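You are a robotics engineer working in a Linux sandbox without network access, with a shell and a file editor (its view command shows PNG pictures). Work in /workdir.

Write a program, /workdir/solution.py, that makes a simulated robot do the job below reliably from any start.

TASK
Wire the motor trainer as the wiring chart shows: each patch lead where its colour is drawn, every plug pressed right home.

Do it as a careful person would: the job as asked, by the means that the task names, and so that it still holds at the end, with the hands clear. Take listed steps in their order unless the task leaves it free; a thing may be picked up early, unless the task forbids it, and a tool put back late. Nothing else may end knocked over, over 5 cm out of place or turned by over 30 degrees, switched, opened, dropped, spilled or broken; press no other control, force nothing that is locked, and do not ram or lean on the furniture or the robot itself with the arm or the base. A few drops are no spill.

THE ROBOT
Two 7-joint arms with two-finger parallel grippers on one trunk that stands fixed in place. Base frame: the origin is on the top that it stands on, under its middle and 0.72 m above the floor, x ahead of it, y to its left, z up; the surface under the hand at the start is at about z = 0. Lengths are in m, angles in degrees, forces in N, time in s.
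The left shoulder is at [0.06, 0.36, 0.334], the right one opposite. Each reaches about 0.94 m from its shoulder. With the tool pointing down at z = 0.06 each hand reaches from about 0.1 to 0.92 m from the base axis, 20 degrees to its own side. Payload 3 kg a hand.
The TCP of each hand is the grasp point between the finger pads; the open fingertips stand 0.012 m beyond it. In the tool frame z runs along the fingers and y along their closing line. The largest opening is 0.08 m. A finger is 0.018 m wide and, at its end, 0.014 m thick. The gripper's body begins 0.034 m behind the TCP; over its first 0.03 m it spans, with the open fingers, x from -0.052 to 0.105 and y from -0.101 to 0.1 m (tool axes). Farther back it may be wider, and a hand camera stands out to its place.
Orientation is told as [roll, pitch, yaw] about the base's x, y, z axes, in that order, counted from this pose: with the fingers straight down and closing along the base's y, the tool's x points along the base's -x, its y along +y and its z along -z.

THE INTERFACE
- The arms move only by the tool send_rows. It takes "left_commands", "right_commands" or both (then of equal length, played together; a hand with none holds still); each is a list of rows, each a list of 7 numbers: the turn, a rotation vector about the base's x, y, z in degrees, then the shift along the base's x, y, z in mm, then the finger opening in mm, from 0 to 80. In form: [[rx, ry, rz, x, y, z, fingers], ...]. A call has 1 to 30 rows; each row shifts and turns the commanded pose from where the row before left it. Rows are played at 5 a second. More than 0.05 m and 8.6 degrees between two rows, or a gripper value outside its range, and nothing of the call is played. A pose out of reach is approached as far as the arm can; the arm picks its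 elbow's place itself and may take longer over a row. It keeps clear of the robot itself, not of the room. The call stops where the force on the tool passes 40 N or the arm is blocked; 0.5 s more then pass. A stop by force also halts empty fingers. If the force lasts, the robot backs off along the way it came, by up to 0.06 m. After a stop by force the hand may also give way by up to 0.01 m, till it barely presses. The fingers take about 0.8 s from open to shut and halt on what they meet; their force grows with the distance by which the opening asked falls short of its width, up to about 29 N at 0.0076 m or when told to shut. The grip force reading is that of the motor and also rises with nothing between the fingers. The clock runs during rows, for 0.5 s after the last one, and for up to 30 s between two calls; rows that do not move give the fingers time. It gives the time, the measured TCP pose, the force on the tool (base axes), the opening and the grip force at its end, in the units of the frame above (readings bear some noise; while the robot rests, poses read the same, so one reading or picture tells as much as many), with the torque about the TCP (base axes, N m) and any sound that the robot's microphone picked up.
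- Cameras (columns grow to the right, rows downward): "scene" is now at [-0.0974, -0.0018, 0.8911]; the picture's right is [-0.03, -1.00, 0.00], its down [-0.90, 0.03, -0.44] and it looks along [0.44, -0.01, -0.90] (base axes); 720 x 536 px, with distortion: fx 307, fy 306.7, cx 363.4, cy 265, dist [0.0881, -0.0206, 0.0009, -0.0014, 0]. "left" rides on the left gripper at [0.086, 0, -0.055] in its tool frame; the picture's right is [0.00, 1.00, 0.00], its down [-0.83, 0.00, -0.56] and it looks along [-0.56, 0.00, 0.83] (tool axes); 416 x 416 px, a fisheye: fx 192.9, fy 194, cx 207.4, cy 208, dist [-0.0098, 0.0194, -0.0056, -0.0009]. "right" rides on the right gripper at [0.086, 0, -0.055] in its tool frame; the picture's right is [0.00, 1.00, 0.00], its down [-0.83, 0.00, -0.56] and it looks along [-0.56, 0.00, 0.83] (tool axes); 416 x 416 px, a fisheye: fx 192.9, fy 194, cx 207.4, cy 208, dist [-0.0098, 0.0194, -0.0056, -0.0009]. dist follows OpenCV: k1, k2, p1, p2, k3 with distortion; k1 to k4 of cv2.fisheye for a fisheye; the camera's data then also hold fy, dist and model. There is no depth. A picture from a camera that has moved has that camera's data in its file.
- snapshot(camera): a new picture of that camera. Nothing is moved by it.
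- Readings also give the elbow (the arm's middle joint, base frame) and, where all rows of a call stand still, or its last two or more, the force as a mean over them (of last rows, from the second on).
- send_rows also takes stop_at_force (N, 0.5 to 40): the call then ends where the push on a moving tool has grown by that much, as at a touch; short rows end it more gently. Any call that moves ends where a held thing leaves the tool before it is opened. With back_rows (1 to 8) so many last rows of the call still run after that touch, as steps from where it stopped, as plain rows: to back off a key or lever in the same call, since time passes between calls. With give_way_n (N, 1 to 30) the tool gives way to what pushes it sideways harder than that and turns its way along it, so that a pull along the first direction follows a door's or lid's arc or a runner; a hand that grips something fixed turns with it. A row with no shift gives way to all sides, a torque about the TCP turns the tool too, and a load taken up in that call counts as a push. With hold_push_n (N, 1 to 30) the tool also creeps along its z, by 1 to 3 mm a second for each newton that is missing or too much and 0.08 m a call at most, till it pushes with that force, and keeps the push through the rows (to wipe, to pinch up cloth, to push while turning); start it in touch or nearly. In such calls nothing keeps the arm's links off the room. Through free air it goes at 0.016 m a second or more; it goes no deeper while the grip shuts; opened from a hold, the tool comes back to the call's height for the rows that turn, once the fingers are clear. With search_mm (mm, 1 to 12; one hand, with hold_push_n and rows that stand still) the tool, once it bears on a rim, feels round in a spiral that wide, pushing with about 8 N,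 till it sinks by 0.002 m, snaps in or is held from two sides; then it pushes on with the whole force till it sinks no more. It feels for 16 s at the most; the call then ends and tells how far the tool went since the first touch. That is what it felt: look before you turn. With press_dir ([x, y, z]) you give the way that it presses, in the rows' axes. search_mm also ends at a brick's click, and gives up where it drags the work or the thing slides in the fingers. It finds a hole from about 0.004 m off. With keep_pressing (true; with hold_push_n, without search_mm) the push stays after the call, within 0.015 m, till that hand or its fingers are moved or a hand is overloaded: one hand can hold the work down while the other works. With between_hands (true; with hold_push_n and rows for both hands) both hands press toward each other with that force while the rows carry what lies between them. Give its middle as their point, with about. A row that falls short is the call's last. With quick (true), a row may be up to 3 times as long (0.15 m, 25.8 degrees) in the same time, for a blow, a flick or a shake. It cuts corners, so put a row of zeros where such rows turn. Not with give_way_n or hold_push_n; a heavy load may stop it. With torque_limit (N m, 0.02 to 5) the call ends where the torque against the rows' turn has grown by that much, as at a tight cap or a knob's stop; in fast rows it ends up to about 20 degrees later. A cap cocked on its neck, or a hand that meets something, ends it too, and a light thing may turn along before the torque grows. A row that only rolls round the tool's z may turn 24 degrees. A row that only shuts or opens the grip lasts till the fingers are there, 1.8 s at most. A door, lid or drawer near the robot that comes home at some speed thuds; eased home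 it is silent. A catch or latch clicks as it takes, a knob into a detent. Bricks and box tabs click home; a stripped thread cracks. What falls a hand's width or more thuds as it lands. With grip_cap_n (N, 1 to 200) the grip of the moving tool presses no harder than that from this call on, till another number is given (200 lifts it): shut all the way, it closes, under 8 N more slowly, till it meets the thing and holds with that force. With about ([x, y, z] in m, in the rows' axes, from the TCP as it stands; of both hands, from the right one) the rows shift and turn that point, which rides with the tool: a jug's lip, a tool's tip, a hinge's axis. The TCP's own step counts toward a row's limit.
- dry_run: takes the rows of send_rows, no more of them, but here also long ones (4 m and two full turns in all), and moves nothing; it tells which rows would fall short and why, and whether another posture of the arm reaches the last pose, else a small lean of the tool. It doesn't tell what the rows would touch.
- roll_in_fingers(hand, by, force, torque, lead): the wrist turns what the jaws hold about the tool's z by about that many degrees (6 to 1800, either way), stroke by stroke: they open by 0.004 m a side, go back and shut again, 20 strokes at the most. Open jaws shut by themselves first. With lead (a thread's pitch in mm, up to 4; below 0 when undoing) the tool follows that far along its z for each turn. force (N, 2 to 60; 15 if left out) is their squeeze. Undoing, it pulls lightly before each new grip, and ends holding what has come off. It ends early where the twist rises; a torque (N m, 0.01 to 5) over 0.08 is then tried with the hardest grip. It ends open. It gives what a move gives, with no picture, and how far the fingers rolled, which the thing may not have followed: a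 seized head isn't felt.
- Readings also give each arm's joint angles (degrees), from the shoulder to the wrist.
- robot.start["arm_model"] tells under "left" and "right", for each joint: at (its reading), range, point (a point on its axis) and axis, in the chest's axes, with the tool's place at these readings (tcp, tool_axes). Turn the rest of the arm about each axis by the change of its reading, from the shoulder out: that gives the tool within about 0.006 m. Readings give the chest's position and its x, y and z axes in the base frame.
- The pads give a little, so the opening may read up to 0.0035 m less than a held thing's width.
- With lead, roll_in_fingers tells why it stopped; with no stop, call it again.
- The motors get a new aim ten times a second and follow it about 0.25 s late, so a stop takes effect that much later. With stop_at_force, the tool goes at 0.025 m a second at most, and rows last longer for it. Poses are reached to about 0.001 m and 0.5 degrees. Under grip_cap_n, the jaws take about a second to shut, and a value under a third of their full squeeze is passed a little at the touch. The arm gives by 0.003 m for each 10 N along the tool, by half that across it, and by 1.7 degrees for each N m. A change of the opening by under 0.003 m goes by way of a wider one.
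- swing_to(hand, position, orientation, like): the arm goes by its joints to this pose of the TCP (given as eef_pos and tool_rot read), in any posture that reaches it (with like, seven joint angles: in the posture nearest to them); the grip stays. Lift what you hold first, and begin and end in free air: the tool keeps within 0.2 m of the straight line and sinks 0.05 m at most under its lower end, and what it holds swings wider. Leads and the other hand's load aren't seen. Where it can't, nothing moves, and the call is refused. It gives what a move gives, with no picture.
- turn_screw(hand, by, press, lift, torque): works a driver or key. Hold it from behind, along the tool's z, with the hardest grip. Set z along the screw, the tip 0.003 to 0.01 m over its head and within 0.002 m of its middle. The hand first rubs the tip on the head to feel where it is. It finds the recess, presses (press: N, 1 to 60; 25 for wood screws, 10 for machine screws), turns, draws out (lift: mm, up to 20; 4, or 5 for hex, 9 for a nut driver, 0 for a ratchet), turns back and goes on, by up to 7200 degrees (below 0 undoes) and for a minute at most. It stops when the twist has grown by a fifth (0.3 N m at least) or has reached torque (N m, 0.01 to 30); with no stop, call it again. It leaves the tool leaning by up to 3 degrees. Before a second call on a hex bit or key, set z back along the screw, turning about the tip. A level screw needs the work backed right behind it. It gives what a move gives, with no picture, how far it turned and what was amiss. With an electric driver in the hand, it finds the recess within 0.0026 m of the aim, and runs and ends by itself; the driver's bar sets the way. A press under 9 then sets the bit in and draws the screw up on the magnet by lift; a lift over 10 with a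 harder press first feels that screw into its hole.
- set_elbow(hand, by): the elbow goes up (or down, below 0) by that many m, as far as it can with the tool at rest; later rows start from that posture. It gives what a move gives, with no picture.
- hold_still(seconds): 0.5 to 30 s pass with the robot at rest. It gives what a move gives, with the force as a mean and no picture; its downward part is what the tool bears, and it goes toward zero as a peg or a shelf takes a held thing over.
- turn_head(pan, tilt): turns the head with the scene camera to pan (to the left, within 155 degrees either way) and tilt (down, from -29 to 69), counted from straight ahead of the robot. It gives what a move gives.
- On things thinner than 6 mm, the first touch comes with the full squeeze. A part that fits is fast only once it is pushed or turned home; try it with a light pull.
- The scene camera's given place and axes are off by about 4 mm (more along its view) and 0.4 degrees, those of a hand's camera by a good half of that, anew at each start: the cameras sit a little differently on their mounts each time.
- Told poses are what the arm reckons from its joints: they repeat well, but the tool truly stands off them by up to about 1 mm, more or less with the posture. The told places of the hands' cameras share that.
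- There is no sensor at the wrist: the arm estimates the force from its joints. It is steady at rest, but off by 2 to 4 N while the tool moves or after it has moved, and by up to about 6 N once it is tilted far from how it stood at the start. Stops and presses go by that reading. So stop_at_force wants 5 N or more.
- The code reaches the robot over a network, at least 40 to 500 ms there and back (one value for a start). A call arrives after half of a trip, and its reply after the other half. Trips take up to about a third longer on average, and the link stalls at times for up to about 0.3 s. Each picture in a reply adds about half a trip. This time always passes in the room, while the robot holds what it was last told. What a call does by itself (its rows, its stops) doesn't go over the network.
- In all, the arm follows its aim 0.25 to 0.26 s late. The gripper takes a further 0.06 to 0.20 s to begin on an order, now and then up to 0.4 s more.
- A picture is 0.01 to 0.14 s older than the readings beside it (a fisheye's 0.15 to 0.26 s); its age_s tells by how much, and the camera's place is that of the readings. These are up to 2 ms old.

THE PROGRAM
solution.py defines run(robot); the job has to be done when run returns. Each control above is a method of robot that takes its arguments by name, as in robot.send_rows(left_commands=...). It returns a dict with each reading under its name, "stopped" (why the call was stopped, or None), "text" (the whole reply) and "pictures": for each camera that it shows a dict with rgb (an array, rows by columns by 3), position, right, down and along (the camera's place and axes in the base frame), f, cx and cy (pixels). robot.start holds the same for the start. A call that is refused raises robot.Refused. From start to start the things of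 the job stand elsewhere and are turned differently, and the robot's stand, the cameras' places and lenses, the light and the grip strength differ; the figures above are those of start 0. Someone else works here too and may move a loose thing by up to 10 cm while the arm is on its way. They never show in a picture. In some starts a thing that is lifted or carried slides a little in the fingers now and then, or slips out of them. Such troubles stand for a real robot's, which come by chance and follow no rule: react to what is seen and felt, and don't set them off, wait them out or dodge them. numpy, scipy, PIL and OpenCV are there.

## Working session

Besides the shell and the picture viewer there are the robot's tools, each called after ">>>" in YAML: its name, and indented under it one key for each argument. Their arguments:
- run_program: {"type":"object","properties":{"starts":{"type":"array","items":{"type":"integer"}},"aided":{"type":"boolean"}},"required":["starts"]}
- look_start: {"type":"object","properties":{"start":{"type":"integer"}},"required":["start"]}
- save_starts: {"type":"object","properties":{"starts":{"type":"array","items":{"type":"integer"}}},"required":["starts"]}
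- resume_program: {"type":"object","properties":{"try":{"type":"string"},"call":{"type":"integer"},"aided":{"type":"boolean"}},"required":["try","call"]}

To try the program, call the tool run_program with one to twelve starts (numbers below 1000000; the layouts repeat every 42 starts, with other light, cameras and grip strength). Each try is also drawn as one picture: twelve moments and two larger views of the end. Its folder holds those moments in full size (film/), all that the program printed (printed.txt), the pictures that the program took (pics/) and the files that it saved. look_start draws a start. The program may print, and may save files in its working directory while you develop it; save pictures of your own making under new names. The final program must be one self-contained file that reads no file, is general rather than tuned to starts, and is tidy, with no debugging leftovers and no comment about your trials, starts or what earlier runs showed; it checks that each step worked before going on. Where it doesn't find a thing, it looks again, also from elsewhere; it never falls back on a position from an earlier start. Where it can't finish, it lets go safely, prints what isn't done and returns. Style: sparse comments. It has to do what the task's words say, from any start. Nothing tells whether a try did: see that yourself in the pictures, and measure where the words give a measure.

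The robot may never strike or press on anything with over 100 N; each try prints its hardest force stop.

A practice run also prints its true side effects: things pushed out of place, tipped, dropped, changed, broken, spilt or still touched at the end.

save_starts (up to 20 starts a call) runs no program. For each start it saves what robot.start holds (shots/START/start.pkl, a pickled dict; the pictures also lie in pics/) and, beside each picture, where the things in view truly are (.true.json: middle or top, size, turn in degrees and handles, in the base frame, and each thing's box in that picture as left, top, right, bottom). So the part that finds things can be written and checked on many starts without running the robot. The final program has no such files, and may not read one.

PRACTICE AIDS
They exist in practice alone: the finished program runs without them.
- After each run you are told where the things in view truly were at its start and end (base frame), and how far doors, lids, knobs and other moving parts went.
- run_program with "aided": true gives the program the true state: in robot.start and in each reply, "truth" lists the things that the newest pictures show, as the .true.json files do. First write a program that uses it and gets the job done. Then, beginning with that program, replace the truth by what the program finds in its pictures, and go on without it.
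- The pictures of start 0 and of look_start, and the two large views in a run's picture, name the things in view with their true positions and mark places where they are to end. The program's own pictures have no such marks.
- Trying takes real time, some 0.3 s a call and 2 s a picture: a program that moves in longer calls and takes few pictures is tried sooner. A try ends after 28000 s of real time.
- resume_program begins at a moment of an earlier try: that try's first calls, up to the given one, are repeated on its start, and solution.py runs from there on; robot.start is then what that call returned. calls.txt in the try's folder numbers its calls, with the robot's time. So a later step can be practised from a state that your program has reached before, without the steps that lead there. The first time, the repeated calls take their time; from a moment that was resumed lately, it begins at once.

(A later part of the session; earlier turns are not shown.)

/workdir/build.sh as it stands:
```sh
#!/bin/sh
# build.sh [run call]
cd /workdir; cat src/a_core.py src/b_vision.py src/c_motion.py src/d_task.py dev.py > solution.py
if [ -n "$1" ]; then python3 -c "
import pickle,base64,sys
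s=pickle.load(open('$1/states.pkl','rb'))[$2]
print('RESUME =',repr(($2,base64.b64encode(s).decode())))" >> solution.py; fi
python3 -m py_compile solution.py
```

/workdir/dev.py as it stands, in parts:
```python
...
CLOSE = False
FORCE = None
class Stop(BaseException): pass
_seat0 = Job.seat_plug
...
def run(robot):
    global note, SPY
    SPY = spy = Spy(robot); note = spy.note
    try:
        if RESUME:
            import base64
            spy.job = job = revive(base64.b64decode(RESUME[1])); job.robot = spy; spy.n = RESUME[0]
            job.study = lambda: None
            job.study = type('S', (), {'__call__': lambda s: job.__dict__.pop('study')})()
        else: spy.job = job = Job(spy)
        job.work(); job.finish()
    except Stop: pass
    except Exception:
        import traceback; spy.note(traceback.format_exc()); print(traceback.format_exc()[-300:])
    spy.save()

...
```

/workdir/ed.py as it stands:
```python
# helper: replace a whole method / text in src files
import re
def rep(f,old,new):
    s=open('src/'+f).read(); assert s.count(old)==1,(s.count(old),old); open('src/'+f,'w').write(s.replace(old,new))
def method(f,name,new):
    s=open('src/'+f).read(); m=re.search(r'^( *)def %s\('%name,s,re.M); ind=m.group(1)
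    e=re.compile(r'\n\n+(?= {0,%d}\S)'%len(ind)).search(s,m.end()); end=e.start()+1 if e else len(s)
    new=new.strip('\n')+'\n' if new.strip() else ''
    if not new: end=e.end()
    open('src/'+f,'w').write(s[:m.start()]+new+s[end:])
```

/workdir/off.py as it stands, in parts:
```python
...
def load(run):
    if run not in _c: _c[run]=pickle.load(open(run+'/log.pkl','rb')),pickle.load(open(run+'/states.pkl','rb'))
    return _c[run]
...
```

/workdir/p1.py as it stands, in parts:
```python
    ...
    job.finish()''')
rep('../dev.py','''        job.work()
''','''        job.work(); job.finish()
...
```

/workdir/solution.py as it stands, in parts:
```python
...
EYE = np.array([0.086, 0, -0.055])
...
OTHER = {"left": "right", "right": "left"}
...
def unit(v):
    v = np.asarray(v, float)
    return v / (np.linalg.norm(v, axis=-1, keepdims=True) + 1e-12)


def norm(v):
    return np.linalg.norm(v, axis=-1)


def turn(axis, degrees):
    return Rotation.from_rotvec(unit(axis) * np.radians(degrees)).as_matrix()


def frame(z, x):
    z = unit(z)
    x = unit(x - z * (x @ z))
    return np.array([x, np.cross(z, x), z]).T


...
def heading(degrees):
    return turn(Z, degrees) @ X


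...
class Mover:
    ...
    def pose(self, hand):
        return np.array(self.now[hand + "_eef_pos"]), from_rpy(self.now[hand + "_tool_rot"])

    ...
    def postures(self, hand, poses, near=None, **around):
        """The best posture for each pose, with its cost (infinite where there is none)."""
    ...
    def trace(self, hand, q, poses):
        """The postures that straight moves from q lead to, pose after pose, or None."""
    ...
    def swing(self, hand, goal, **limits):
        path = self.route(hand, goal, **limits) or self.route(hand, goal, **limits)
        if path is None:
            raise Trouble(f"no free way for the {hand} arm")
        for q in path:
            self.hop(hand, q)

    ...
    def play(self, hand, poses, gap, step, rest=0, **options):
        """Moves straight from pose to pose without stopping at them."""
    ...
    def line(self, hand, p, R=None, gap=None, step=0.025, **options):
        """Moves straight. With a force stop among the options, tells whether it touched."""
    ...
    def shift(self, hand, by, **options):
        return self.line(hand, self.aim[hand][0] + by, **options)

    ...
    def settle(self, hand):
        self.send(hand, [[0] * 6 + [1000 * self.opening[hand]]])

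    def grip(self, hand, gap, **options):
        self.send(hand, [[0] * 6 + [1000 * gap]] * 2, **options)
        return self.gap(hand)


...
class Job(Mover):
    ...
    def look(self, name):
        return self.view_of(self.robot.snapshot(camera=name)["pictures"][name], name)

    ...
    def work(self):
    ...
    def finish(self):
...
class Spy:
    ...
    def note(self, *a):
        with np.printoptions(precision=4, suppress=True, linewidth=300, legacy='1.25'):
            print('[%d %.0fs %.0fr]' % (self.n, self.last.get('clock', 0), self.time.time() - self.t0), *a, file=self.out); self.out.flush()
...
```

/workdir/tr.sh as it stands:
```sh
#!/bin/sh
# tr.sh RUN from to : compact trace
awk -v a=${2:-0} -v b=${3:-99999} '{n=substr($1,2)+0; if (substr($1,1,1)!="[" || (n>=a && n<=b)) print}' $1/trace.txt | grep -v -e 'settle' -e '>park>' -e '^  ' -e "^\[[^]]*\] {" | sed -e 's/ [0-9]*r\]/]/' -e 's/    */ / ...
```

```bash
cd /workdir && sh tr.sh runs/029_start26 938 963 140; echo; sh tr.sh runs/029_start38 840 859 140; echo; sh tr.sh runs/029_start38 1005 1036 140 | grep -v feel_home; echo; sh tr.sh runs/028_start7 450 462 140; echo;  sh tr.sh runs/029_start24 922 932 160
```

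```text
[938 1725s] press_again>take_seated>grip r [0.4063, -0.0786, 0.2647] [0, 0, 150] F [0.4, -0.3, -0.2] gap 0.0204 
[939 1728s] press_again>take_seated>go_over>swing r [0.3383, -0.064, 0.1357] [0, 0, 45] F [-0.8, -0.8, 0.3] gap 0.0204 
[940 1729s] press_again>take_seated>line r [0.337, -0.0636, 0.0965] [0, 0, 45] F [-0.2, -0.2, 1.0] gap 0.0205 
[941 1732s] press_again>take_seated>line r [0.337, -0.0637, 0.0575] [0, 0, 45] F [-0.4, -0.5, 1.0] gap 0.0204 
[942 1733s] press_again>take_seated>grip r [0.3369, -0.0637, 0.0576] [0, 0, 45] F [-0.7, 0.0, 1.4] gap 0.0109 
[943 1734s] press_again>line r [0.3373, -0.0636, 0.0576] [0, 0, 45] F [0.2, -0.2, 1.3] gap 0.0109 the force on the tool changed by as much a
[944 1735s] press_again>let_go>grip r [0.3373, -0.0636, 0.0576] [0, 0, 45] F [-0.3, -0.3, 1.1] gap 0.0199 
[945 1737s] press_again>let_go>ease>line r [0.3366, -0.0639, 0.0824] [0, 0, 45] F [0.9, -0.3, -2.0] gap 0.0198 
[946 1740s] press_again>let_go>ease>line r [0.3161, -0.0847, 0.1169] [0, 0, 45] F [0.1, 1.0, -0.4] gap 0.0199 
[947 1742s] press_again>let_go>rise>ease>line r [0.3161, -0.0842, 0.1456] [0, 0, 45] F [1.0, 1.2, -7.6] gap 0.0198 the force on the tool cha
[948 1745s] press_again>let_go>rise>ease>grip r [0.3157, -0.0822, 0.1406] [0, 0, 46] F [-0.9, 5.1, -7.4] gap 0.0784 
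[948 1745s] TROUBLE something holds the right hand back
[949 1746s] recover>withdraw>ease>line r [0.3142, -0.0816, 0.1438] [1, 0, 46] F [-1.0, 5.9, -11.3] gap 0.0784 the force on the tool changed 
[950 1748s] recover>withdraw>ease>grip r [0.3154, -0.082, 0.1438] [1, 0, 46] F [-0.6, 6.4, -12.8] gap 0.0782 
[950 1748s] TROUBLE something holds the right hand back
[951 1749s] recover>withdraw>ease>line r [0.3159, -0.0826, 0.1544] [0, 0, 46] F [-0.1, 0.5, -0.1] gap 0.0792 heard: pop the force on the too
[952 1750s] recover>withdraw>ease>grip r [0.3164, -0.0839, 0.1534] [0, 0, 45] F [-0.9, 1.2, -0.4] gap 0.0792 
[952 1750s] TROUBLE something holds the right hand back
[953 1752s] recover>withdraw>ease>line r [0.3166, -0.0813, 0.1842] [1, 0, 46] F [2.3, 7.6, -6.5] gap 0.0787 the force on the tool changed by
[954 1754s] recover>withdraw>ease>grip r [0.3169, -0.0822, 0.1842] [1, 0, 46] F [3.0, 8.8, -7.4] gap 0.0785 
[954 1754s] TROUBLE something holds the right hand back
[955 1755s] recover>withdraw>rise>ease>line r [0.3166, -0.0781, 0.1963] [3, -1, 48] F [3.7, 9.1, -8.9] gap 0.0786 the force on the tool chan
[956 1756s] recover>withdraw>rise>ease>grip r [0.3166, -0.0781, 0.1962] [3, -1, 48] F [3.8, 9.3, -8.8] gap 0.0786 
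[956 1756s] TROUBLE something holds the right hand back
[957 1758s] recover>withdraw>rise>ease>line r [0.3159, -0.0746, 0.2045] [5, -1, 49] F [3.0, 8.9, -11.3] gap 0.0788 the force on the tool cha
[958 1759s] recover>withdraw>rise>ease>grip r [0.316, -0.0747, 0.2044] [5, -1, 49] F [3.1, 8.8, -11.2] gap 0.0788 
[958 1759s] TROUBLE something holds the right hand back
[959 1761s] recover>withdraw>rise>ease>line r [0.3167, -0.0713, 0.212] [7, -2, 51] F [3.4, 8.4, -12.2] gap 0.079 the force on the tool chang
[960 1762s] recover>withdraw>rise>ease>grip r [0.3167, -0.0713, 0.2119] [7, -2, 51] F [3.8, 8.8, -12.5] gap 0.079 
[960 1762s] TROUBLE something holds the right hand back
[961 1764s] recover>withdraw>line r [0.3163, -0.0673, 0.2239] [10, -2, 53] F [5.0, 11.1, -13.3] gap 0.0793 the force on the tool passed its 
[962 1766s] recover>withdraw r [0.3511, -0.0907, 0.2304] [15, -2, 44] F [-0.7, 1.1, -0.3] gap 0.0792 heard: pop, thud stopped (right hand): 
[962 1766s] TROUBLE the right arm did not get where it was sent
[963 1770s] inspect>swing r [0.3785, 0.0743, 0.1882] [-20, 1, -27] F [-0.3, -1.1, 1.3] gap 0.0792 

[840 1545s] press_again>take_seated>grip l [0.3601, 0.1729, 0.266] [0, 0, -60] F [-0.7, -0.1, -1.0] gap 0.0205 
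[841 1548s] press_again>take_seated>go_over>swing l [0.337, 0.1478, 0.1363] [0, 0, -120] F [-0.4, -0.8, -0.3] gap 0.0205 
[842 1549s] press_again>take_seated>line l [0.3378, 0.1471, 0.0963] [0, 0, -120] F [-0.7, -0.1, 1.6] gap 0.0205 
[843 1551s] press_again>take_seated>line l [0.3369, 0.1466, 0.0578] [0, 0, -120] F [-1.0, -0.4, 2.4] gap 0.0202 
[844 1552s] press_again>take_seated>grip l [0.3369, 0.1469, 0.0583] [0, 0, -120] F [-3.7, -0.6, 1.5] gap 0.0115 
[845 1554s] press_again>line l [0.3366, 0.1471, 0.0579] [0, 0, -120] F [-1.0, -0.3, -1.9] gap 0.0115 the force on the tool changed by as muc
[846 1555s] press_again>let_go>grip l [0.3377, 0.1471, 0.0584] [0, 0, -120] F [0.0, -1.0, -0.5] gap 0.0194 
[847 1557s] press_again>let_go>ease>line l [0.3372, 0.1472, 0.0834] [0, 0, -120] F [0.3, 1.5, -2.4] gap 0.0194 
[848 1559s] press_again>let_go>ease>line l [0.3505, 0.1727, 0.1169] [0, 0, -120] F [-6.2, -5.3, -5.4] gap 0.0191 
[849 1561s] press_again>let_go>rise>ease>line l [0.3454, 0.1705, 0.1296] [0, -1, -119] F [-7.1, -5.4, -7.7] gap 0.0194 the force on the tool
[850 1569s] press_again>let_go>rise>ease>grip l [0.3424, 0.1695, 0.1266] [0, -1, -119] F [-2.7, -2.9, -4.2] gap 0.031 
[850 1569s] TROUBLE something holds the left hand back
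[851 1570s] recover>withdraw>rise>ease>line l [0.34, 0.1693, 0.1342] [0, -1, -119] F [-4.8, -4.5, -8.7] gap 0.031 the force on the tool chan
[852 1572s] recover>withdraw>rise>ease>grip l [0.3405, 0.1694, 0.1343] [0, -1, -119] F [-5.5, -5.8, -7.2] gap 0.031 
[852 1572s] TROUBLE something holds the left hand back
[853 1574s] recover>withdraw>rise>ease>line l [0.3355, 0.168, 0.1399] [0, -1, -118] F [-6.1, -6.9, -9.0] gap 0.031 the force on the tool cha
[854 1577s] recover>withdraw>rise>ease>grip l [0.3362, 0.1679, 0.1402] [0, -1, -118] F [-5.8, -7.0, -10.9] gap 0.031 
[854 1577s] TROUBLE something holds the left hand back
[855 1579s] recover>withdraw>rise>ease>line l [0.3319, 0.166, 0.1439] [1, -2, -118] F [-6.4, -6.6, -11.6] gap 0.031 the force on the tool ch
[856 1581s] recover>withdraw>rise>ease>grip l [0.3319, 0.1664, 0.1441] [1, -2, -118] F [-6.2, -6.3, -13.1] gap 0.031 
[856 1581s] TROUBLE something holds the left hand back
[857 1585s] recover>withdraw>line l [0.3197, 0.1653, 0.1993] [-4, -3, -120] F [-6.8, -5.8, -13.4] gap 0.0302 heard: pop the force on the too
[858 1589s] recover>withdraw l [0.2073, 0.8943, 0.4128] [-3, 4, 61] F [0.4, 0.8, -1.7] gap 0.0313 heard: pop 
[859 1593s] inspect>swing r [0.3718, -0.3226, 0.4038] [-17, -9, -40] F [-0.3, 1.1, 0.4] gap 0.0202 

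[1012 1881s] felt [-0.0016 -0.0016]
[1013 1882s] insert>press>line r [0.2795, 0.0922, 0.0763] [0, 0, 90] F [-0.2, 2.0, -0.3] gap 0.0112 
[1014 1884s] insert>press>line r [0.2793, 0.093, 0.0689] [0, 0, 90] F [-0.7, 1.4, 2.7] gap 0.0112 the force on the tool changed by as much a
[1014 1884s] short [0.0001 0.0007 0.0145] False
[1015 1888s] insert>press r [0.2789, 0.0921, 0.0546] [0, 0, 90] F [0.6, 1.1, 1.1] gap 0.0112 heard: snap it sank and bears again, or is held
[1015 1888s] short [-0.0003 -0.0002  0.0002] True
[1016 1889s] insert>let_go>grip r [0.2789, 0.0922, 0.0548] [0, 0, 90] F [0.8, 1.3, 1.6] gap 0.0202 
[1017 1891s] insert>let_go>ease>line r [0.2788, 0.0915, 0.0795] [0, 0, 90] F [-0.8, 0.9, -0.6] gap 0.0202 
[1018 1894s] insert>let_go>ease>line r [0.2789, 0.0617, 0.1146] [0, 0, 90] F [-0.9, 2.2, -0.6] gap 0.0202 
[1019 1897s] insert>let_go>rise>ease>line r [0.2782, 0.0638, 0.1692] [0, 0, 90] F [1.7, 7.9, -6.4] gap 0.0198 the force on the tool changed 
[1020 1899s] insert>let_go>rise>ease>grip r [0.2791, 0.0655, 0.1663] [-1, -1, 89] F [3.4, 8.2, -7.0] gap 0.0778 
[1020 1899s] TROUBLE something holds the right hand back
[1021 1901s] recover>withdraw>ease>line r [0.2794, 0.066, 0.1725] [-2, -1, 89] F [4.1, 11.7, -11.4] gap 0.0778 the force on the tool changed
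[1022 1902s] recover>withdraw>ease>grip r [0.279, 0.0656, 0.1724] [-1, -1, 90] F [6.4, 13.1, -11.9] gap 0.0778 
[1022 1902s] TROUBLE something holds the right hand back
[1023 1903s] recover>withdraw>ease>line r [0.2797, 0.0675, 0.1764] [-2, -1, 89] F [4.6, 11.7, -12.7] gap 0.0778 the force on the tool change
[1024 1904s] recover>withdraw>ease>grip r [0.2798, 0.0675, 0.1768] [-2, -1, 89] F [4.5, 11.9, -13.4] gap 0.0778 
[1024 1904s] TROUBLE something holds the right hand back
[1025 1906s] recover>withdraw>ease>line r [0.2801, 0.0689, 0.1804] [-3, -1, 88] F [5.4, 12.2, -14.5] gap 0.0778 the force on the tool change
[1026 1907s] recover>withdraw>ease>grip r [0.2799, 0.0678, 0.1799] [-2, -1, 88] F [5.5, 13.2, -15.4] gap 0.0778 
[1026 1907s] TROUBLE something holds the right hand back
[1027 1908s] recover>withdraw>rise>ease>line r [0.2808, 0.0696, 0.1833] [-4, -2, 87] F [4.4, 12.5, -13.9] gap 0.0778 the force on the tool c
[1028 1910s] recover>withdraw>rise>ease>grip r [0.2809, 0.0696, 0.1832] [-4, -2, 88] F [4.8, 12.0, -13.9] gap 0.0778 
[1028 1910s] TROUBLE something holds the right hand back
[1029 1911s] recover>withdraw>rise>ease>line r [0.2805, 0.0708, 0.1848] [-5, -2, 87] F [4.0, 11.6, -13.3] gap 0.0778 the force on the tool c
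[1030 1912s] recover>withdraw>rise>ease>grip r [0.2802, 0.07, 0.1843] [-4, -2, 88] F [4.2, 12.9, -14.7] gap 0.0778 
[1030 1912s] TROUBLE something holds the right hand back
[1031 1913s] recover>withdraw>rise>ease>line r [0.2815, 0.071, 0.1881] [-6, -2, 87] F [3.7, 11.7, -14.9] gap 0.0781 the force on the tool ch
[1032 1914s] recover>withdraw>rise>ease>grip r [0.2817, 0.0712, 0.1884] [-6, -2, 87] F [4.3, 11.7, -15.4] gap 0.0781 
[1032 1914s] TROUBLE something holds the right hand back
[1033 1916s] recover>withdraw>line r [0.2823, 0.072, 0.1953] [-8, -3, 86] F [5.2, 10.9, -16.7] gap 0.0781 the force on the tool passed its l
[1034 1918s] recover>withdraw r [0.3163, 0.0366, 0.194] [-6, -2, 73] F [-2.2, 1.2, -1.5] gap 0.0799 heard: pop stopped (right hand): the for
[1034 1918s] TROUBLE the right arm did not get where it was sent
[1035 1921s] inspect>swing r [0.332, 0.1482, 0.1794] [-29, 2, -14] F [-0.1, 1.1, 0.2] gap 0.0799 

[450 924s] insert>press>line l [0.3554, -0.0004, 0.0793] [0, 0, -60] F [1.3, 0.5, -1.4] gap 0.0106 
[451 926s] insert>press>line l [0.3557, -0.0026, 0.0572] [0, 0, -60] F [-0.1, -1.7, 1.0] gap 0.0106 heard: snap the force on the tool change
[451 926s] short [ 0.0006 -0.0016  0.0002] True
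[452 928s] insert>let_go>grip l [0.3557, -0.0005, 0.0574] [0, 0, -60] F [1.6, -0.6, 0.8] gap 0.0196 
[453 930s] insert>let_go>ease>line l [0.3549, 0.0001, 0.0822] [0, 0, -60] F [1.6, -1.4, -1.7] gap 0.0196 
[454 933s] insert>let_go>ease>line l [0.3401, 0.0253, 0.1166] [0, 0, -60] F [2.3, -1.4, -1.5] gap 0.0196 
[455 936s] insert>let_go>rise>ease>line l [0.3416, 0.0247, 0.1461] [0, -1, -60] F [5.5, -7.5, -6.4] gap 0.0196 the force on the tool changed
[456 938s] insert>let_go>rise>ease>grip l [0.3422, 0.0238, 0.1442] [-1, -1, -61] F [2.7, -2.1, -1.2] gap 0.0794 
[456 938s] TROUBLE something holds the left hand back
[457 940s] recover>withdraw>ease>line l [0.3414, 0.0245, 0.1575] [-1, 0, -61] F [0.3, 0.0, -1.2] gap 0.0796 the force on the tool changed by
[458 942s] recover>withdraw>ease>grip l [0.3413, 0.0253, 0.1582] [0, 0, -60] F [0.6, -0.2, -1.6] gap 0.0796 
[458 942s] TROUBLE something holds the left hand back
[459 945s] recover>withdraw>ease>line l [0.3409, 0.0257, 0.2091] [0, 0, -60] F [1.1, -0.3, -3.1] gap 0.0796 
[460 949s] recover>withdraw>rise>ease>line l [0.3401, 0.0264, 0.302] [0, 0, -60] F [0.2, 1.6, 0.1] gap 0.0796 
[461 951s] recover>withdraw>grip l [0.3402, 0.0264, 0.3018] [0, 0, -60] F [0.7, 0.9, -0.1] gap 0.0796 

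[922 1642s] snap 120 right press_again>let_go
[923 1644s] press_again>take_seated>grip r [0.4243, 0.0191, 0.2649] [0, 0, -135] F [0.4, 0.2, -3.6] gap 0.0203 
[924 1645s] press_again>take_seated>go_over>swing r [0.3548, -0.0022, 0.1362] [0, 0, -105] F [1.0, 0.3, -1.3] gap 0.0203 
[925 1646s] press_again>take_seated>line r [0.3549, -0.0015, 0.0957] [0, 0, -105] F [-1.0, -0.8, -0.1] gap 0.0205 
[926 1648s] press_again>take_seated>line r [0.3554, -0.0019, 0.0581] [0, 0, -105] F [-0.2, -0.1, -0.3] gap 0.0205 
[927 1649s] press_again>take_seated>grip r [0.3517, -0.003, 0.0593] [1, 0, -105] F [-7.3, -2.3, -1.0] gap 0.0224 the force on the tool passed its limit at 40 N 
[927 1649s] TROUBLE the plug in socket B was missed
[928 1650s] recover>withdraw>grip r [0.3549, -0.0033, 0.0592] [0, 0, -105] F [-0.3, 0.7, -1.6] gap 0.0307 
[929 1653s] recover>withdraw>ease>line r [0.3541, -0.0027, 0.1093] [0, 0, -105] F [-0.1, 0.2, -2.1] gap 0.0307 
[930 1662s] recover>withdraw>rise>ease>line r [0.4411, 0.0379, 0.2998] [0, 0, -105] F [0.6, -0.3, -1.8] gap 0.0307 
[931 1664s] recover>withdraw>grip r [0.441, 0.038, 0.2997] [0, 0, -105] F [0.5, -0.5, -2.2] gap 0.079 
```

```bash
cd /workdir && python3 - <<'E'
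from ed import *
rep('../dev.py',"        job.work(); job.finish()","        if FIRST: FIRST(job); raise Stop()\n        job.work(); job.finish()")
rep('../dev.py',"FORCE = None\nclass","FORCE = FIRST = None\nclass")
E
cat > spy_hook.py <<'E'
def peek(job, hand, yaws=(0, 60, 120, 180, 240, 300), most=3):
    other = OTHER[hand]
    job.look(hand); job.look('scene')
    target = job.pose(hand)[0] + 0.02 * Z + 0.03 * job.pose(hand)[1][:, 0]
    n = 0
    for yaw in yaws:
        poses = []
        for _ in range(60):
            sight = unit(heading(yaw + job.rng.uniform(-20, 20)) - Z * job.rng.uniform(0.1, 0.6))
            R = frame(sight, Z + job.rng.normal(size=3) * 0.5) @ turn(Y, job.rng.uniform(10, 30))
            eye = target - job.rng.uniform(0.22, 0.3) * sight
            poses.append((eye - R @ EYE, R))
        Q, cost = job.postures(other, poses)
        if np.isfinite(cost.min()):
            with suppress(Trouble):
                job.swing(other, Q[cost.argmin()], floor=0.2); job.settle(other); job.look(other); n += 1
        if n >= most: break
E
./build.sh runs/029_start26 948; cat spy_hook.py >> solution.py; echo "FIRST=lambda job: peek(job,'right')" >> solution.py
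```

```text
(no output)
```

>>> resume_program:
  try: "029_start26"
  call: 948

```text
start 26: the program crashed; ended at 1745 s after 1 calls; force stops 0; side effects: blue patch lead is still touched; picture: runs/030_start26/film.png
truly, at the start (base frame, m): red patch lead middle [0.226, 0.117, 0.003]; red banana plug middle [0.154, 0.082, 0.006], turned -80.0 degrees; red banana plug middle [0.159, 0.052, 0.006], turned -80.0 degrees; black patch lead middle [0.271, 0.234, 0.003]; black banana plug middle [0.178, 0.22, 0.006], turned -72.0 degrees; black banana plug middle [0.187, 0.192, 0.006], turned -72.0 degrees; yellow patch lead middle [0.417, 0.332, 0.003]; yellow banana plug middle [0.324, 0.323, 0.006], turned -75.0 degrees; yellow banana plug middle [0.332, 0.294, 0.006], turned -75.0 degrees; blue patch lead middle [0.465, -0.164, 0.003]; blue banana plug middle [0.378, -0.151, 0.006], turned -97.0 degrees; blue banana plug middle [0.374, -0.181, 0.006], turned -97.0 degrees; green patch lead middle [0.297, -0.125, 0.005]; green banana plug middle [0.209, -0.099, 0.006], turned -71.0 degrees; green banana plug middle [0.219, -0.127, 0.006], turned -71.0 degrees; orange patch lead middle [0.431, -0.253, 0.002]
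truly, at the end (base frame, m): red patch lead middle [0.415, 0.063, 0.059]; red banana plug middle [0.425, 0.098, 0.046], turned 76.0 degrees; red banana plug middle [0.425, 0.042, 0.045], turned 77.0 degrees; black patch lead middle [0.367, 0.107, 0.064]; black banana plug middle [0.381, 0.042, 0.045], turned -98.0 degrees; black banana plug middle [0.387, 0.098, 0.046], turned 0.0 degrees; yellow patch lead middle [0.316, 0.109, 0.065]; yellow banana plug middle [0.329, 0.042, 0.045], turned -74.0 degrees; yellow banana plug middle [0.329, 0.098, 0.045], turned -1.0 degrees; blue patch lead middle [0.361, -0.078, 0.105]; blue banana plug middle [0.403, -0.002, 0.045], turned 160.0 degrees; blue banana plug middle [0.337, -0.066, 0.046], turned 175.0 degrees; green patch lead middle [0.374, -0.026, 0.073]; green banana plug middle [0.355, -0.002, 0.046], turned -147.0 degrees; green banana plug middle [0.381, -0.064, 0.046], turned -179.0 degrees; orange patch lead middle [0.303, -0.021, 0.068]
t__.items() if k not in ('robot', 'views', 'ground')}))
                                        ~~~~~~~~~~~~^^^^^^^^^^^^^^^^^^^^^^^^^^^^^^^^^^^^^^^^^^^^^^^^^^^^^^^^^^^^^^^^^^^^^^^^^^^^^^^^^^^^^^^^^^^^^^
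_pickle.PicklingError: Can't pickle <class '<run_path>.S'>: import of module '<run_path>' failed

Traceback (most recent call last):
  File "solution.py", line 1974, in run
    spy.save()
    ~~~~~~~~^^
  File "solution.py", line 1913, in save
    self.keep()
    ~~~~~~~~~^^
  File "solution.py", line 1889, in keep
    self.states[self.n] = zlib.compress(pickle.dumps({k: plain(v) for k, v in self.job.__dict__.items() if k not in ('robot', 'views', 'ground')}))
                                        ~~~~~~~~~~~~^^^^^^^^^^^^^^^^^^^^^^^^^^^^^^^^^^^^^^^^^^^^^^^^^^^^^^^^^^^^^^^^^^^^^^^^^^^^^^^^^^^^^^^^^^^^^^
_pickle.PicklingError: Can't pickle <class '<run_path>.S'>: import of module '<run_path>' failed
```

```bash
cd /workdir; sed -i "s/('robot', 'views', 'ground')/('robot', 'views', 'ground', 'study')/" dev.py; ./build.sh runs/029_start26 948; cat spy_hook.py >> solution.py; echo "FIRST=lambda job: peek(job,'right')" >> solution.py
```

```text
(no output)
```

>>> resume_program:
  try: "029_start26"
  call: 948

```text
start 26: the program ran to its end; ended at 1757 s after 10 calls; force stops 0; side effects: blue patch lead is still touched; picture: runs/031_start26/film.png
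truly, at the start (base frame, m): red patch lead middle [0.226, 0.117, 0.003]; red banana plug middle [0.154, 0.082, 0.006], turned -80.0 degrees; red banana plug middle [0.159, 0.052, 0.006], turned -80.0 degrees; black patch lead middle [0.271, 0.234, 0.003]; black banana plug middle [0.178, 0.22, 0.006], turned -72.0 degrees; black banana plug middle [0.187, 0.192, 0.006], turned -72.0 degrees; yellow patch lead middle [0.417, 0.332, 0.003]; yellow banana plug middle [0.324, 0.323, 0.006], turned -75.0 degrees; yellow banana plug middle [0.332, 0.294, 0.006], turned -75.0 degrees; blue patch lead middle [0.465, -0.164, 0.003]; blue banana plug middle [0.378, -0.151, 0.006], turned -97.0 degrees; blue banana plug middle [0.374, -0.181, 0.006], turned -97.0 degrees; green patch lead middle [0.297, -0.125, 0.005]; green banana plug middle [0.209, -0.099, 0.006], turned -71.0 degrees; green banana plug middle [0.219, -0.127, 0.006], turned -71.0 degrees; orange patch lead middle [0.431, -0.253, 0.002]
truly, at the end (base frame, m): red patch lead middle [0.415, 0.063, 0.059]; red banana plug middle [0.425, 0.098, 0.046], turned 76.0 degrees; red banana plug middle [0.425, 0.042, 0.045], turned 77.0 degrees; black patch lead middle [0.367, 0.107, 0.064]; black banana plug middle [0.381, 0.042, 0.045], turned -98.0 degrees; black banana plug middle [0.387, 0.098, 0.046], turned 0.0 degrees; yellow patch lead middle [0.316, 0.109, 0.065]; yellow banana plug middle [0.329, 0.042, 0.045], turned -74.0 degrees; blue patch lead middle [0.361, -0.078, 0.105]; blue banana plug middle [0.403, -0.002, 0.045], turned 160.0 degrees; blue banana plug middle [0.337, -0.066, 0.046], turned 175.0 degrees; green patch lead middle [0.374, -0.026, 0.073]; green banana plug middle [0.355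, -0.002, 0.046], turned -147.0 degrees; green banana plug middle [0.381, -0.064, 0.046], turned -179.0 degrees; orange patch lead middle [0.303, -0.021, 0.068]; orange banana plug middle [0.293, -0.064, 0.045], turned -166.0 degrees
```

```bash
cd /workdir; cat runs/031_start26/trace.txt | cut -c1-150; python3 - <<'E'
import pickle,cv2,numpy as np
L=pickle.load(open('runs/031_start26/log.pkl','rb'))
ims=[]
for t,c,r in L:
    im=r['pictures'][c]['rgb'][...,::-1]
    if c=='scene': continue
    ims.append(cv2.resize(im if not ims else im[70:346,70:346],(750,750),interpolation=cv2.INTER_CUBIC))
while len(ims)%2: ims.append(ims[0]*0)
cv2.imwrite('v/a.png',np.vstack([np.hstack(ims[i:i+2]) for i in range(0,len(ims),2)]))
E
```

```text
[949 1745s 1r] snap 0 right <lambda>>peek
[950 1745s 3r] snap 1 scene <lambda>>peek
[951 1750s 10r]     <lambda>>peek>swing l [0.4138, 0.1746, 0.24] [-69, 38, -15] F [0.0, 0.9, 0.5] gap 0.0199 
[952 1751s 12r]     <lambda>>peek>swing l [0.4075, 0.0823, 0.1951] [-76, 40, -20] F [-0.8, 2.2, 1.0] gap 0.0199 
[953 1752s 14r]     <lambda>>peek>settle l [0.4076, 0.0823, 0.1949] [-76, 40, -20] F [-0.7, 1.2, 0.6] gap 0.0199 
[954 1752s 15r] snap 2 left <lambda>>peek
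[955 1754s 21r]     <lambda>>peek>swing l [0.384, 0.069, 0.2207] [-89, 47, -19] F [0.8, 1.8, -1.2] gap 0.0199 
[956 1756s 24r]     <lambda>>peek>swing l [0.2888, 0.0631, 0.1509] [-104, 62, -12] F [0.7, -0.2, 0.9] gap 0.0199 
[957 1757s 25r]     <lambda>>peek>settle l [0.2884, 0.0628, 0.1508] [-104, 62, -12] F [0.2, 0.2, 0.8] gap 0.0199 
[958 1757s 27r] snap 3 left <lambda>>peek
```

View /workdir/v/a.png

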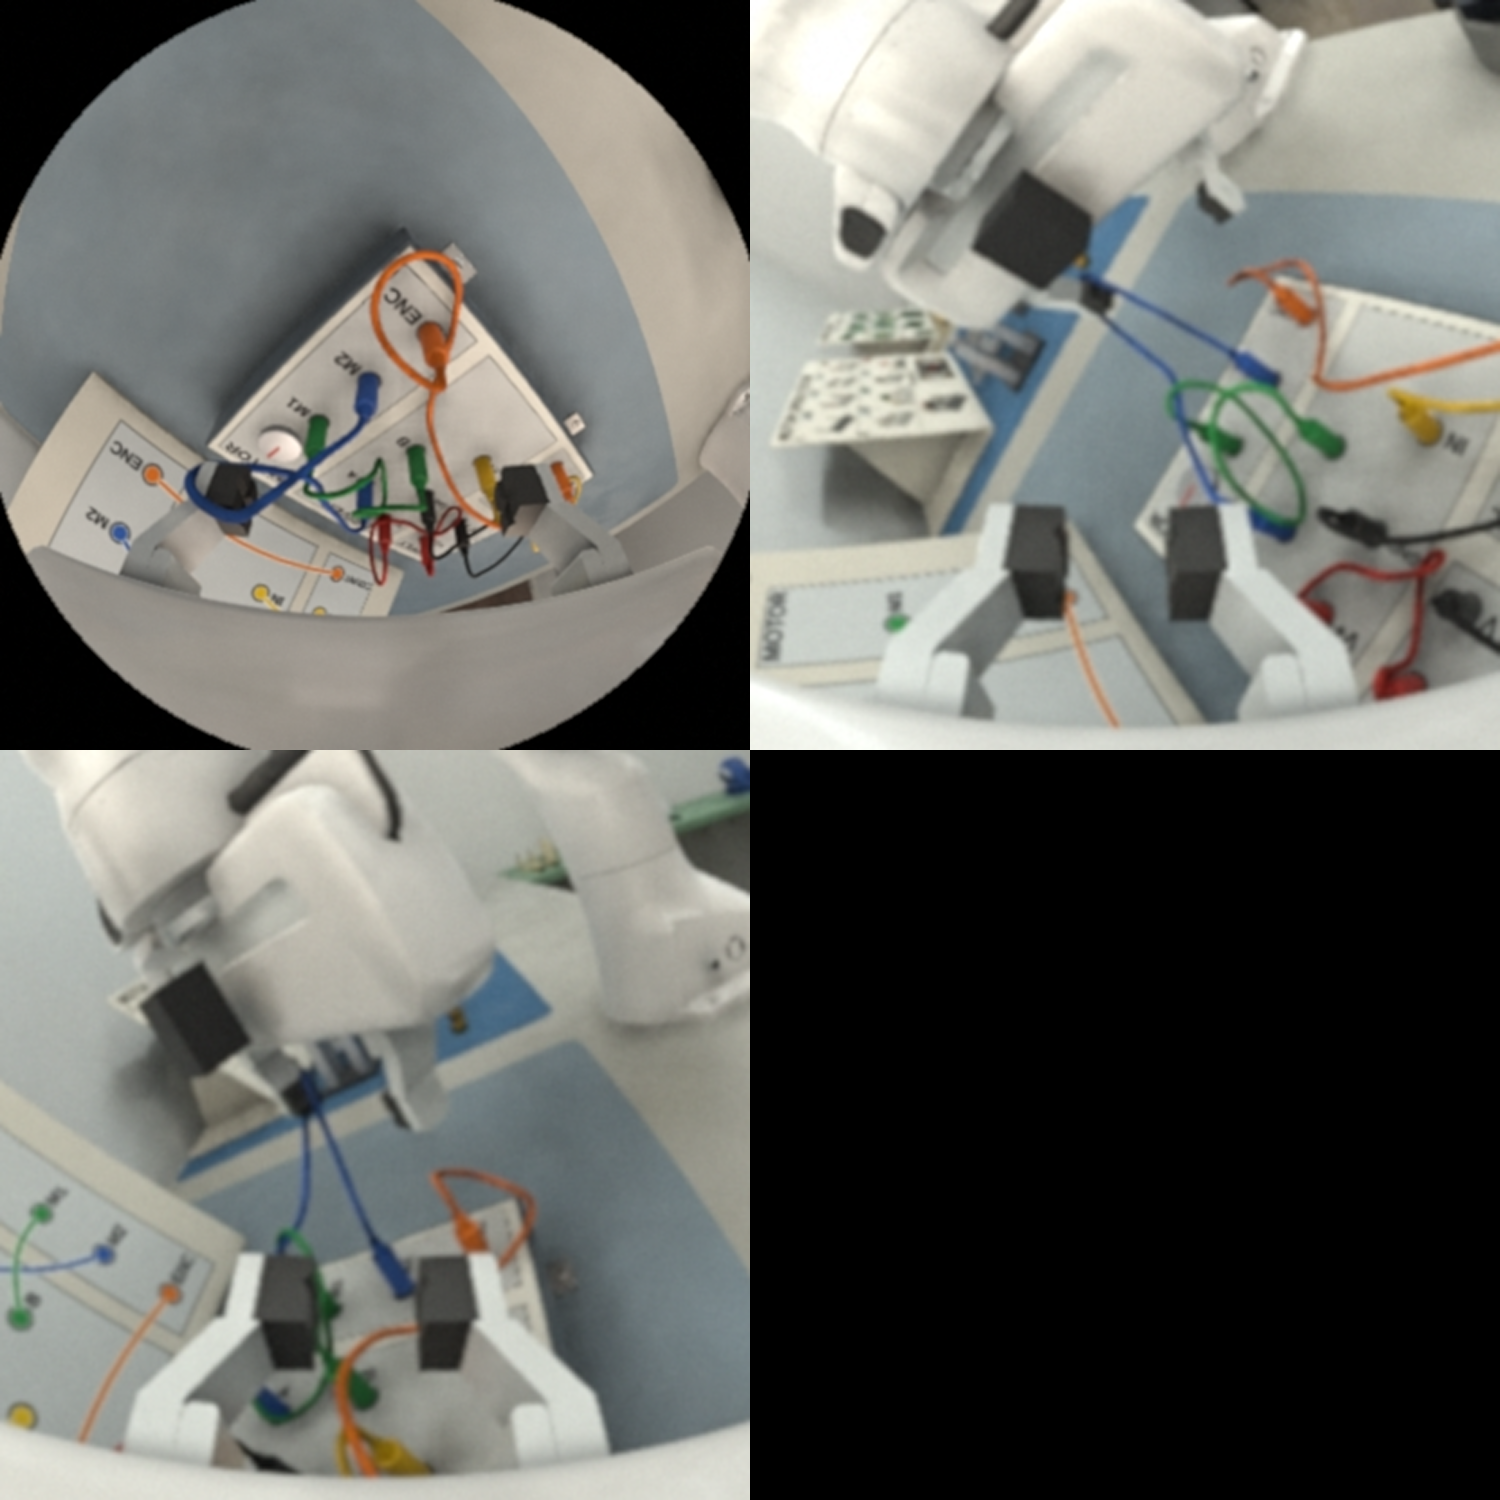

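```bash
cd /workdir && python3 - <<'E'
import re,glob,numpy as np
D=[]
for f in glob.glob('runs/02[789]_start*/trace.txt'):
    last={}
    for l in open(f):
        m=re.match(r'\[(\d+) .*?\]\s+(\S+) ([lr]) (\[.*?\]) (\[.*?\]) F (\[.*?\]) gap',l)
        if not m: continue
        F=np.array(eval(m[6])); h=m[3]
        if m[2].endswith('ease>line') and h in last: D.append((np.linalg.norm(F-last[h]),f[5:16],m[1],m[2],(F-last[h]).round(1),'changed' in l))
        last[h]=F
d=np.array([x[0] for x in D]); print(len(d),np.percentile(d,[50,90,99]))
for x in sorted(D,key=lambda x:-x[0])[:32]: print(x)
E
cat > spy_unhook.py <<'E'
def try_unhook(job, hand, leans, gap=None, back=0.02, side=0.5):
    p, R = job.pose(hand); R = frame(-Z, R[:, 0]); job.aim[hand] = job.pose(hand)
    if gap: job.line(hand, p - back * Z, R); job.grip(hand, gap)
    for lean in leans:
        leaning = turn(R[:, 0], lean) @ R
        up = unit(Z + side * np.sign(leaning[2, 1]) * R[:, 1])
        job.line(hand, p - back * Z, R)
        job.line(hand, p - back * Z, leaning)
        job.look(hand)
        note('lean', lean, 'upper finger', np.sign(leaning[2, 1]))
        held = job.shift(hand, 0.11 * up, stop_at_force=9)
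        job.look(hand)
        if not held: print('free at', lean); return
    print('still held')
E
./build.sh runs/029_start26 948; cat spy_unhook.py >> solution.py; echo "FIRST=lambda job: try_unhook(job,'right',(40,-40),0.025)" >> solution.py
```

```text
1595 [1.83847763 3.25668534 7.28197611]
(np.float64(25.008198655640914), '027_start18', '321', 'recover>withdraw>ease>line', array([  4.5,  -5.4, -24. ]), False)
(np.float64(23.280893453645632), '027_start2/', '376', 'recover>withdraw>ease>line', array([ -2.2,  11. , -20.4]), False)
(np.float64(23.054283766797006), '027_start18', '506', 'recover>withdraw>ease>line', array([  7.3,  -6.1, -21. ]), False)
(np.float64(20.347481416627463), '027_start7/', '412', 'recover>withdraw>ease>line', array([ -2.4,  10.1, -17.5]), False)
(np.float64(17.698870020427858), '028_start38', '520', 'recover>withdraw>ease>line', array([-10.1,  12. ,  -8.2]), True)
(np.float64(15.806960492137634), '027_start15', '333', 'recover>withdraw>ease>line', array([ -4.4,   4.5, -14.5]), False)
(np.float64(15.000666651852509), '027_start15', '143', 'recover>withdraw>rise>ease>line', array([ 9.1,  3.5, 11.4]), True)
(np.float64(14.012494424619765), '029_start26', '951', 'recover>withdraw>ease>line', array([ 0.5, -5.9, 12.7]), True)
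(np.float64(10.934349546269317), '029_start17', '1125', 'insert>let_go>rise>ease>line', array([-0.6,  5.2,  9.6]), False)
(np.float64(10.852188719332151), '029_start17', '1124', 'insert>let_go>ease>line', array([ 0.5, -5.4, -9.4]), False)
(np.float64(10.145442326483355), '028_start38', '526', 'recover>withdraw>rise>ease>line', array([ 7.3, -5.8, -4. ]), True)
(np.float64(9.873702446397704), '029_start38', '848', 'press_again>let_go>ease>line', array([-6.5, -6.8, -3. ]), False)
(np.float64(9.402659198333202), '029_start26', '953', 'recover>withdraw>ease>line', array([ 3.2,  6.4, -6.1]), True)
(np.float64(8.537564055396599), '029_start38', '1019', 'insert>let_go>rise>ease>line', array([ 2.6,  5.7, -5.8]), True)
(np.float64(8.453401682163221), '028_start7/', '455', 'insert>let_go>rise>ease>line', array([ 3.2, -6.1, -4.9]), True)
(np.float64(7.6452599694189605), '029_start17', '146', 'insert>let_go>ease>line', array([-3.3, -6. , -3.4]), False)
(np.float64(7.258787777583802), '029_start26', '947', 'press_again>let_go>rise>ease>line', array([ 0.9,  0.2, -7.2]), True)
(np.float64(7.187489130426563), '029_start17', '147', 'insert>let_go>rise>ease>line', array([4.1, 3.7, 4.6]), False)
(np.float64(6.433506042586732), '028_start7/', '286', 'insert>let_go>ease>line', array([5.7, 0.7, 2.9]), False)
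(np.float64(6.3921827257987545), '029_start6/', '786', 'press_again>let_go>ease>line', array([-1. ,  3.1, -5.5]), False)
(np.float64(6.011655346075655), '027_start15', '142', 'recover>withdraw>ease>line', array([-4.7, -2.7, -2.6]), False)
(np.float64(5.951470406546604), '029_start17', '1030', 'recover>withdraw>ease>line', array([-5.8, -1.3, -0.3]), False)
(np.float64(5.942221806698232), '027_start2/', '155', 'insert>let_go>ease>line', array([ 0.1, -0.7, -5.9]), False)
(np.float64(5.717516943569122), '029_start38', '1246', 'press_again>let_go>ease>line', array([ 0.8, -1.7, -5.4]), False)
(np.float64(5.665686189686118), '029_start38', '1021', 'recover>withdraw>ease>line', array([ 0.7,  3.5, -4.4]), True)
(np.float64(5.5470712993434645), '029_start6/', '787', 'press_again>let_go>ease>line', array([-1. , -2.4,  4.9]), False)
(np.float64(5.217278984298232), '029_start38', '851', 'recover>withdraw>rise>ease>line', array([-2.1, -1.6, -4.5]), True)
(np.float64(5.170106381884226), '029_start17', '1123', 'insert>let_go>ease>line', array([-1.3, -0.2, -5. ]), False)
(np.float64(5.013980454688669), '029_start26', '796', 'insert>let_go>ease>line', array([-1.6,  0.7, -4.7]), False)
(np.float64(4.997999599839921), '027_start14', '846', 'insert>let_go>ease>line', array([-1.3, -0.5, -4.8]), False)
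(np.float64(4.99799959983992), '027_start7/', '482', 'insert>let_go>ease>line', array([ 0. ,  1.7, -4.7]), False)
(np.float64(4.973932046178355), '027_start14', '486', 'recover>withdraw>ease>line', array([-0.7,  1.1, -4.8]), False)
```

>>> resume_program:
  try: "029_start26"
  call: 948

```text
start 26: the program ran to its end; ended at 1746 s after 1 calls; force stops 0; side effects: blue patch lead is still touched; picture: runs/032_start26/film.png
truly, at the start (base frame, m): red patch lead middle [0.226, 0.117, 0.003]; red banana plug middle [0.154, 0.082, 0.006], turned -80.0 degrees; red banana plug middle [0.159, 0.052, 0.006], turned -80.0 degrees; black patch lead middle [0.271, 0.234, 0.003]; black banana plug middle [0.178, 0.22, 0.006], turned -72.0 degrees; black banana plug middle [0.187, 0.192, 0.006], turned -72.0 degrees; yellow patch lead middle [0.417, 0.332, 0.003]; yellow banana plug middle [0.324, 0.323, 0.006], turned -75.0 degrees; yellow banana plug middle [0.332, 0.294, 0.006], turned -75.0 degrees; blue patch lead middle [0.465, -0.164, 0.003]; blue banana plug middle [0.378, -0.151, 0.006], turned -97.0 degrees; blue banana plug middle [0.374, -0.181, 0.006], turned -97.0 degrees; green patch lead middle [0.297, -0.125, 0.005]; green banana plug middle [0.209, -0.099, 0.006], turned -71.0 degrees; green banana plug middle [0.219, -0.127, 0.006], turned -71.0 degrees; orange patch lead middle [0.431, -0.253, 0.002]
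truly, at the end (base frame, m): red patch lead middle [0.415, 0.063, 0.059]; red banana plug middle [0.425, 0.098, 0.046], turned 76.0 degrees; red banana plug middle [0.425, 0.042, 0.045], turned 77.0 degrees; black patch lead middle [0.367, 0.107, 0.064]; black banana plug middle [0.381, 0.042, 0.045], turned -98.0 degrees; black banana plug middle [0.387, 0.098, 0.046], turned 0.0 degrees; yellow patch lead middle [0.316, 0.109, 0.065]; yellow banana plug middle [0.329, 0.042, 0.045], turned -74.0 degrees; blue patch lead middle [0.362, -0.078, 0.099]; blue banana plug middle [0.403, -0.002, 0.045], turned 160.0 degrees; blue banana plug middle [0.337, -0.064, 0.046], turned 175.0 degrees; green patch lead middle [0.373, -0.026, 0.071]; green banana plug middle [0.355, -0.002, 0.046], turned -147.0 degrees; green banana plug middle [0.381, -0.064, 0.046], turned -179.0 degrees; orange patch lead middle [0.303, -0.021, 0.068]; orange banana plug middle [0.293, -0.064, 0.045], turned -166.0 degrees
 if "stop_at_force" in options else 0.006)
    ~~~~~~~~~~~~~~~~~~^^^^^^^^^^^^^^^^^^^^^^^^^^^^^^^^^^^^^^^^^^^^^^^^^^^^^^
  File "solution.py", line 918, in check_arrival
    raise Trouble(f"the {hand} arm did not get where it was sent")
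<run_path>.Trouble: the right arm did not get where it was sent
```

```bash
cd /workdir && cut -c1-200 runs/032_start26/trace.txt | head -5; cat > spy_unhook.py <<'E'
def try_unhook(job, hand, leans, gap=None, back=0.02, side=0.5):
    p, R = job.pose(hand); R = frame(-Z, R[:, 0]); job.aim[hand] = job.pose(hand)
    def go(*poses):
        job.play(hand, list(poses), None, 0.015); job.aim[hand] = job.pose(hand)
    if gap: go((p - back * Z, R)); job.grip(hand, gap)
    for lean in leans:
        leaning = turn(R[:, 0], lean) @ R
        up = unit(Z + side * np.sign(leaning[2, 1]) * R[:, 1])
        go((p - back * Z, R), (p - back * Z, leaning))
        job.look(hand)
        note('lean', lean, 'upper finger', np.sign(leaning[2, 1]))
        held = job.shift(hand, 0.11 * up, stop_at_force=9)
        job.aim[hand] = job.pose(hand)
        job.look(hand)
        if not held: print('free at', lean); return
    print('still held')
E
./build.sh runs/029_start26 948; cat spy_unhook.py >> solution.py; echo "FIRST=lambda job: try_unhook(job,'right',(40,-40),0.025)" >> solution.py
```

```text
[949 1746s 2r]     <lambda>>try_unhook>line r [0.3159, -0.0847, 0.1277] [0, 0, 45] F [-0.3, 0.2, -0.4] gap 0.0792 
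[949 1746s 2r] TROUBLE the right arm did not get where it was sent
[949 1746s 2r] Traceback (most recent call last):
  File "solution.py", line 1969, in run
    if FIRST: FIRST(job); raise Stop()
```

>>> resume_program:
  try: "029_start26"
  call: 948

```text
start 26: the program ran to its end; ended at 1758 s after 10 calls; force stops 0; side effects: blue patch lead is still touched; picture: runs/033_start26/film.png
truly, at the start (base frame, m): red patch lead middle [0.226, 0.117, 0.003]; red banana plug middle [0.154, 0.082, 0.006], turned -80.0 degrees; red banana plug middle [0.159, 0.052, 0.006], turned -80.0 degrees; black patch lead middle [0.271, 0.234, 0.003]; black banana plug middle [0.178, 0.22, 0.006], turned -72.0 degrees; black banana plug middle [0.187, 0.192, 0.006], turned -72.0 degrees; yellow patch lead middle [0.417, 0.332, 0.003]; yellow banana plug middle [0.324, 0.323, 0.006], turned -75.0 degrees; yellow banana plug middle [0.332, 0.294, 0.006], turned -75.0 degrees; blue patch lead middle [0.465, -0.164, 0.003]; blue banana plug middle [0.378, -0.151, 0.006], turned -97.0 degrees; blue banana plug middle [0.374, -0.181, 0.006], turned -97.0 degrees; green patch lead middle [0.297, -0.125, 0.005]; green banana plug middle [0.209, -0.099, 0.006], turned -71.0 degrees; green banana plug middle [0.219, -0.127, 0.006], turned -71.0 degrees; orange patch lead middle [0.431, -0.253, 0.002]
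truly, at the end (base frame, m): red patch lead middle [0.415, 0.063, 0.059]; red banana plug middle [0.425, 0.042, 0.045], turned 77.0 degrees; black patch lead middle [0.367, 0.107, 0.064]; black banana plug middle [0.381, 0.042, 0.045], turned -98.0 degrees; black banana plug middle [0.387, 0.098, 0.046], turned 0.0 degrees; yellow patch lead middle [0.316, 0.109, 0.065]; yellow banana plug middle [0.329, 0.042, 0.045], turned -74.0 degrees; yellow banana plug middle [0.329, 0.098, 0.045], turned -1.0 degrees; blue patch lead middle [0.349, -0.065, 0.108]; blue banana plug middle [0.403, -0.002, 0.045], turned 160.0 degrees; blue banana plug middle [0.336, -0.064, 0.048], turned 170.0 degrees; green patch lead middle [0.373, -0.025, 0.073]; green banana plug middle [0.355, -0.002, 0.046], turned -147.0 degrees; green banana plug middle [0.381, -0.064, 0.046], turned -179.0 degrees; orange patch lead middle [0.303, -0.021, 0.068]; orange banana plug middle [0.293, -0.064, 0.045], turned -166.0 degrees
still held
```

```bash
cd /workdir && cat > sn.py <<'E'
import sys,pickle,cv2,numpy as np
L=pickle.load(open(sys.argv[1]+'/log.pkl','rb')); nc=int(sys.argv[2]) if len(sys.argv)>2 else 4
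ims=[cv2.resize(r['pictures'][c]['rgb'][110:350,88:328,::-1],(375,375),interpolation=cv2.INTER_CUBIC) for t,c,r in L if c!='scene']
while len(ims)%nc: ims.append(ims[0]*0)
cv2.imwrite('v/a.png',np.vstack([np.hstack(ims[i:i+nc]) for i in range(0,len(ims),nc)]))
E
R=$(ls -d runs/* | tail -1); cut -c1-170 $R/trace.txt; python3 sn.py $R
```

```text
[949 1746s 2r]     <lambda>>try_unhook>go r [0.3159, -0.0852, 0.1277] [0, 0, 45] F [-0.7, 0.5, -0.1] gap 0.0792 
[950 1748s 5r]     <lambda>>try_unhook>grip r [0.316, -0.0849, 0.1276] [0, 0, 45] F [-0.6, -0.2, 0.1] gap 0.025 
[951 1750s 10r]     <lambda>>try_unhook>go r [0.3162, -0.0819, 0.121] [-40, 0, 45] F [-0.1, -1.0, 0.7] gap 0.0248 
[952 1750s 11r] snap 0 right <lambda>>try_unhook
[952 1750s 12r] lean 40 upper finger -1.0
[953 1752s 16r]     <lambda>>try_unhook>line r [0.3232, -0.0883, 0.1382] [-40, 0, 46] F [2.2, 1.8, -5.0] gap 0.024 stopped in row 2 (right hand): the force on the tool ch
[954 1752s 17r] snap 1 right <lambda>>try_unhook
[955 1755s 24r]     <lambda>>try_unhook>go r [0.315, -0.0827, 0.1217] [40, 0, 45] F [-1.1, 1.0, 0.2] gap 0.025 
[956 1755s 26r] snap 2 right <lambda>>try_unhook
[956 1755s 26r] lean -40 upper finger 1.0
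[957 1758s 31r]     <lambda>>try_unhook>line r [0.3041, -0.0721, 0.1494] [40, 0, 46] F [-1.3, 1.3, -3.7] gap 0.0253 stopped in row 2 (right hand): the force on the tool c
[958 1758s 33r] snap 3 right <lambda>>try_unhook
```

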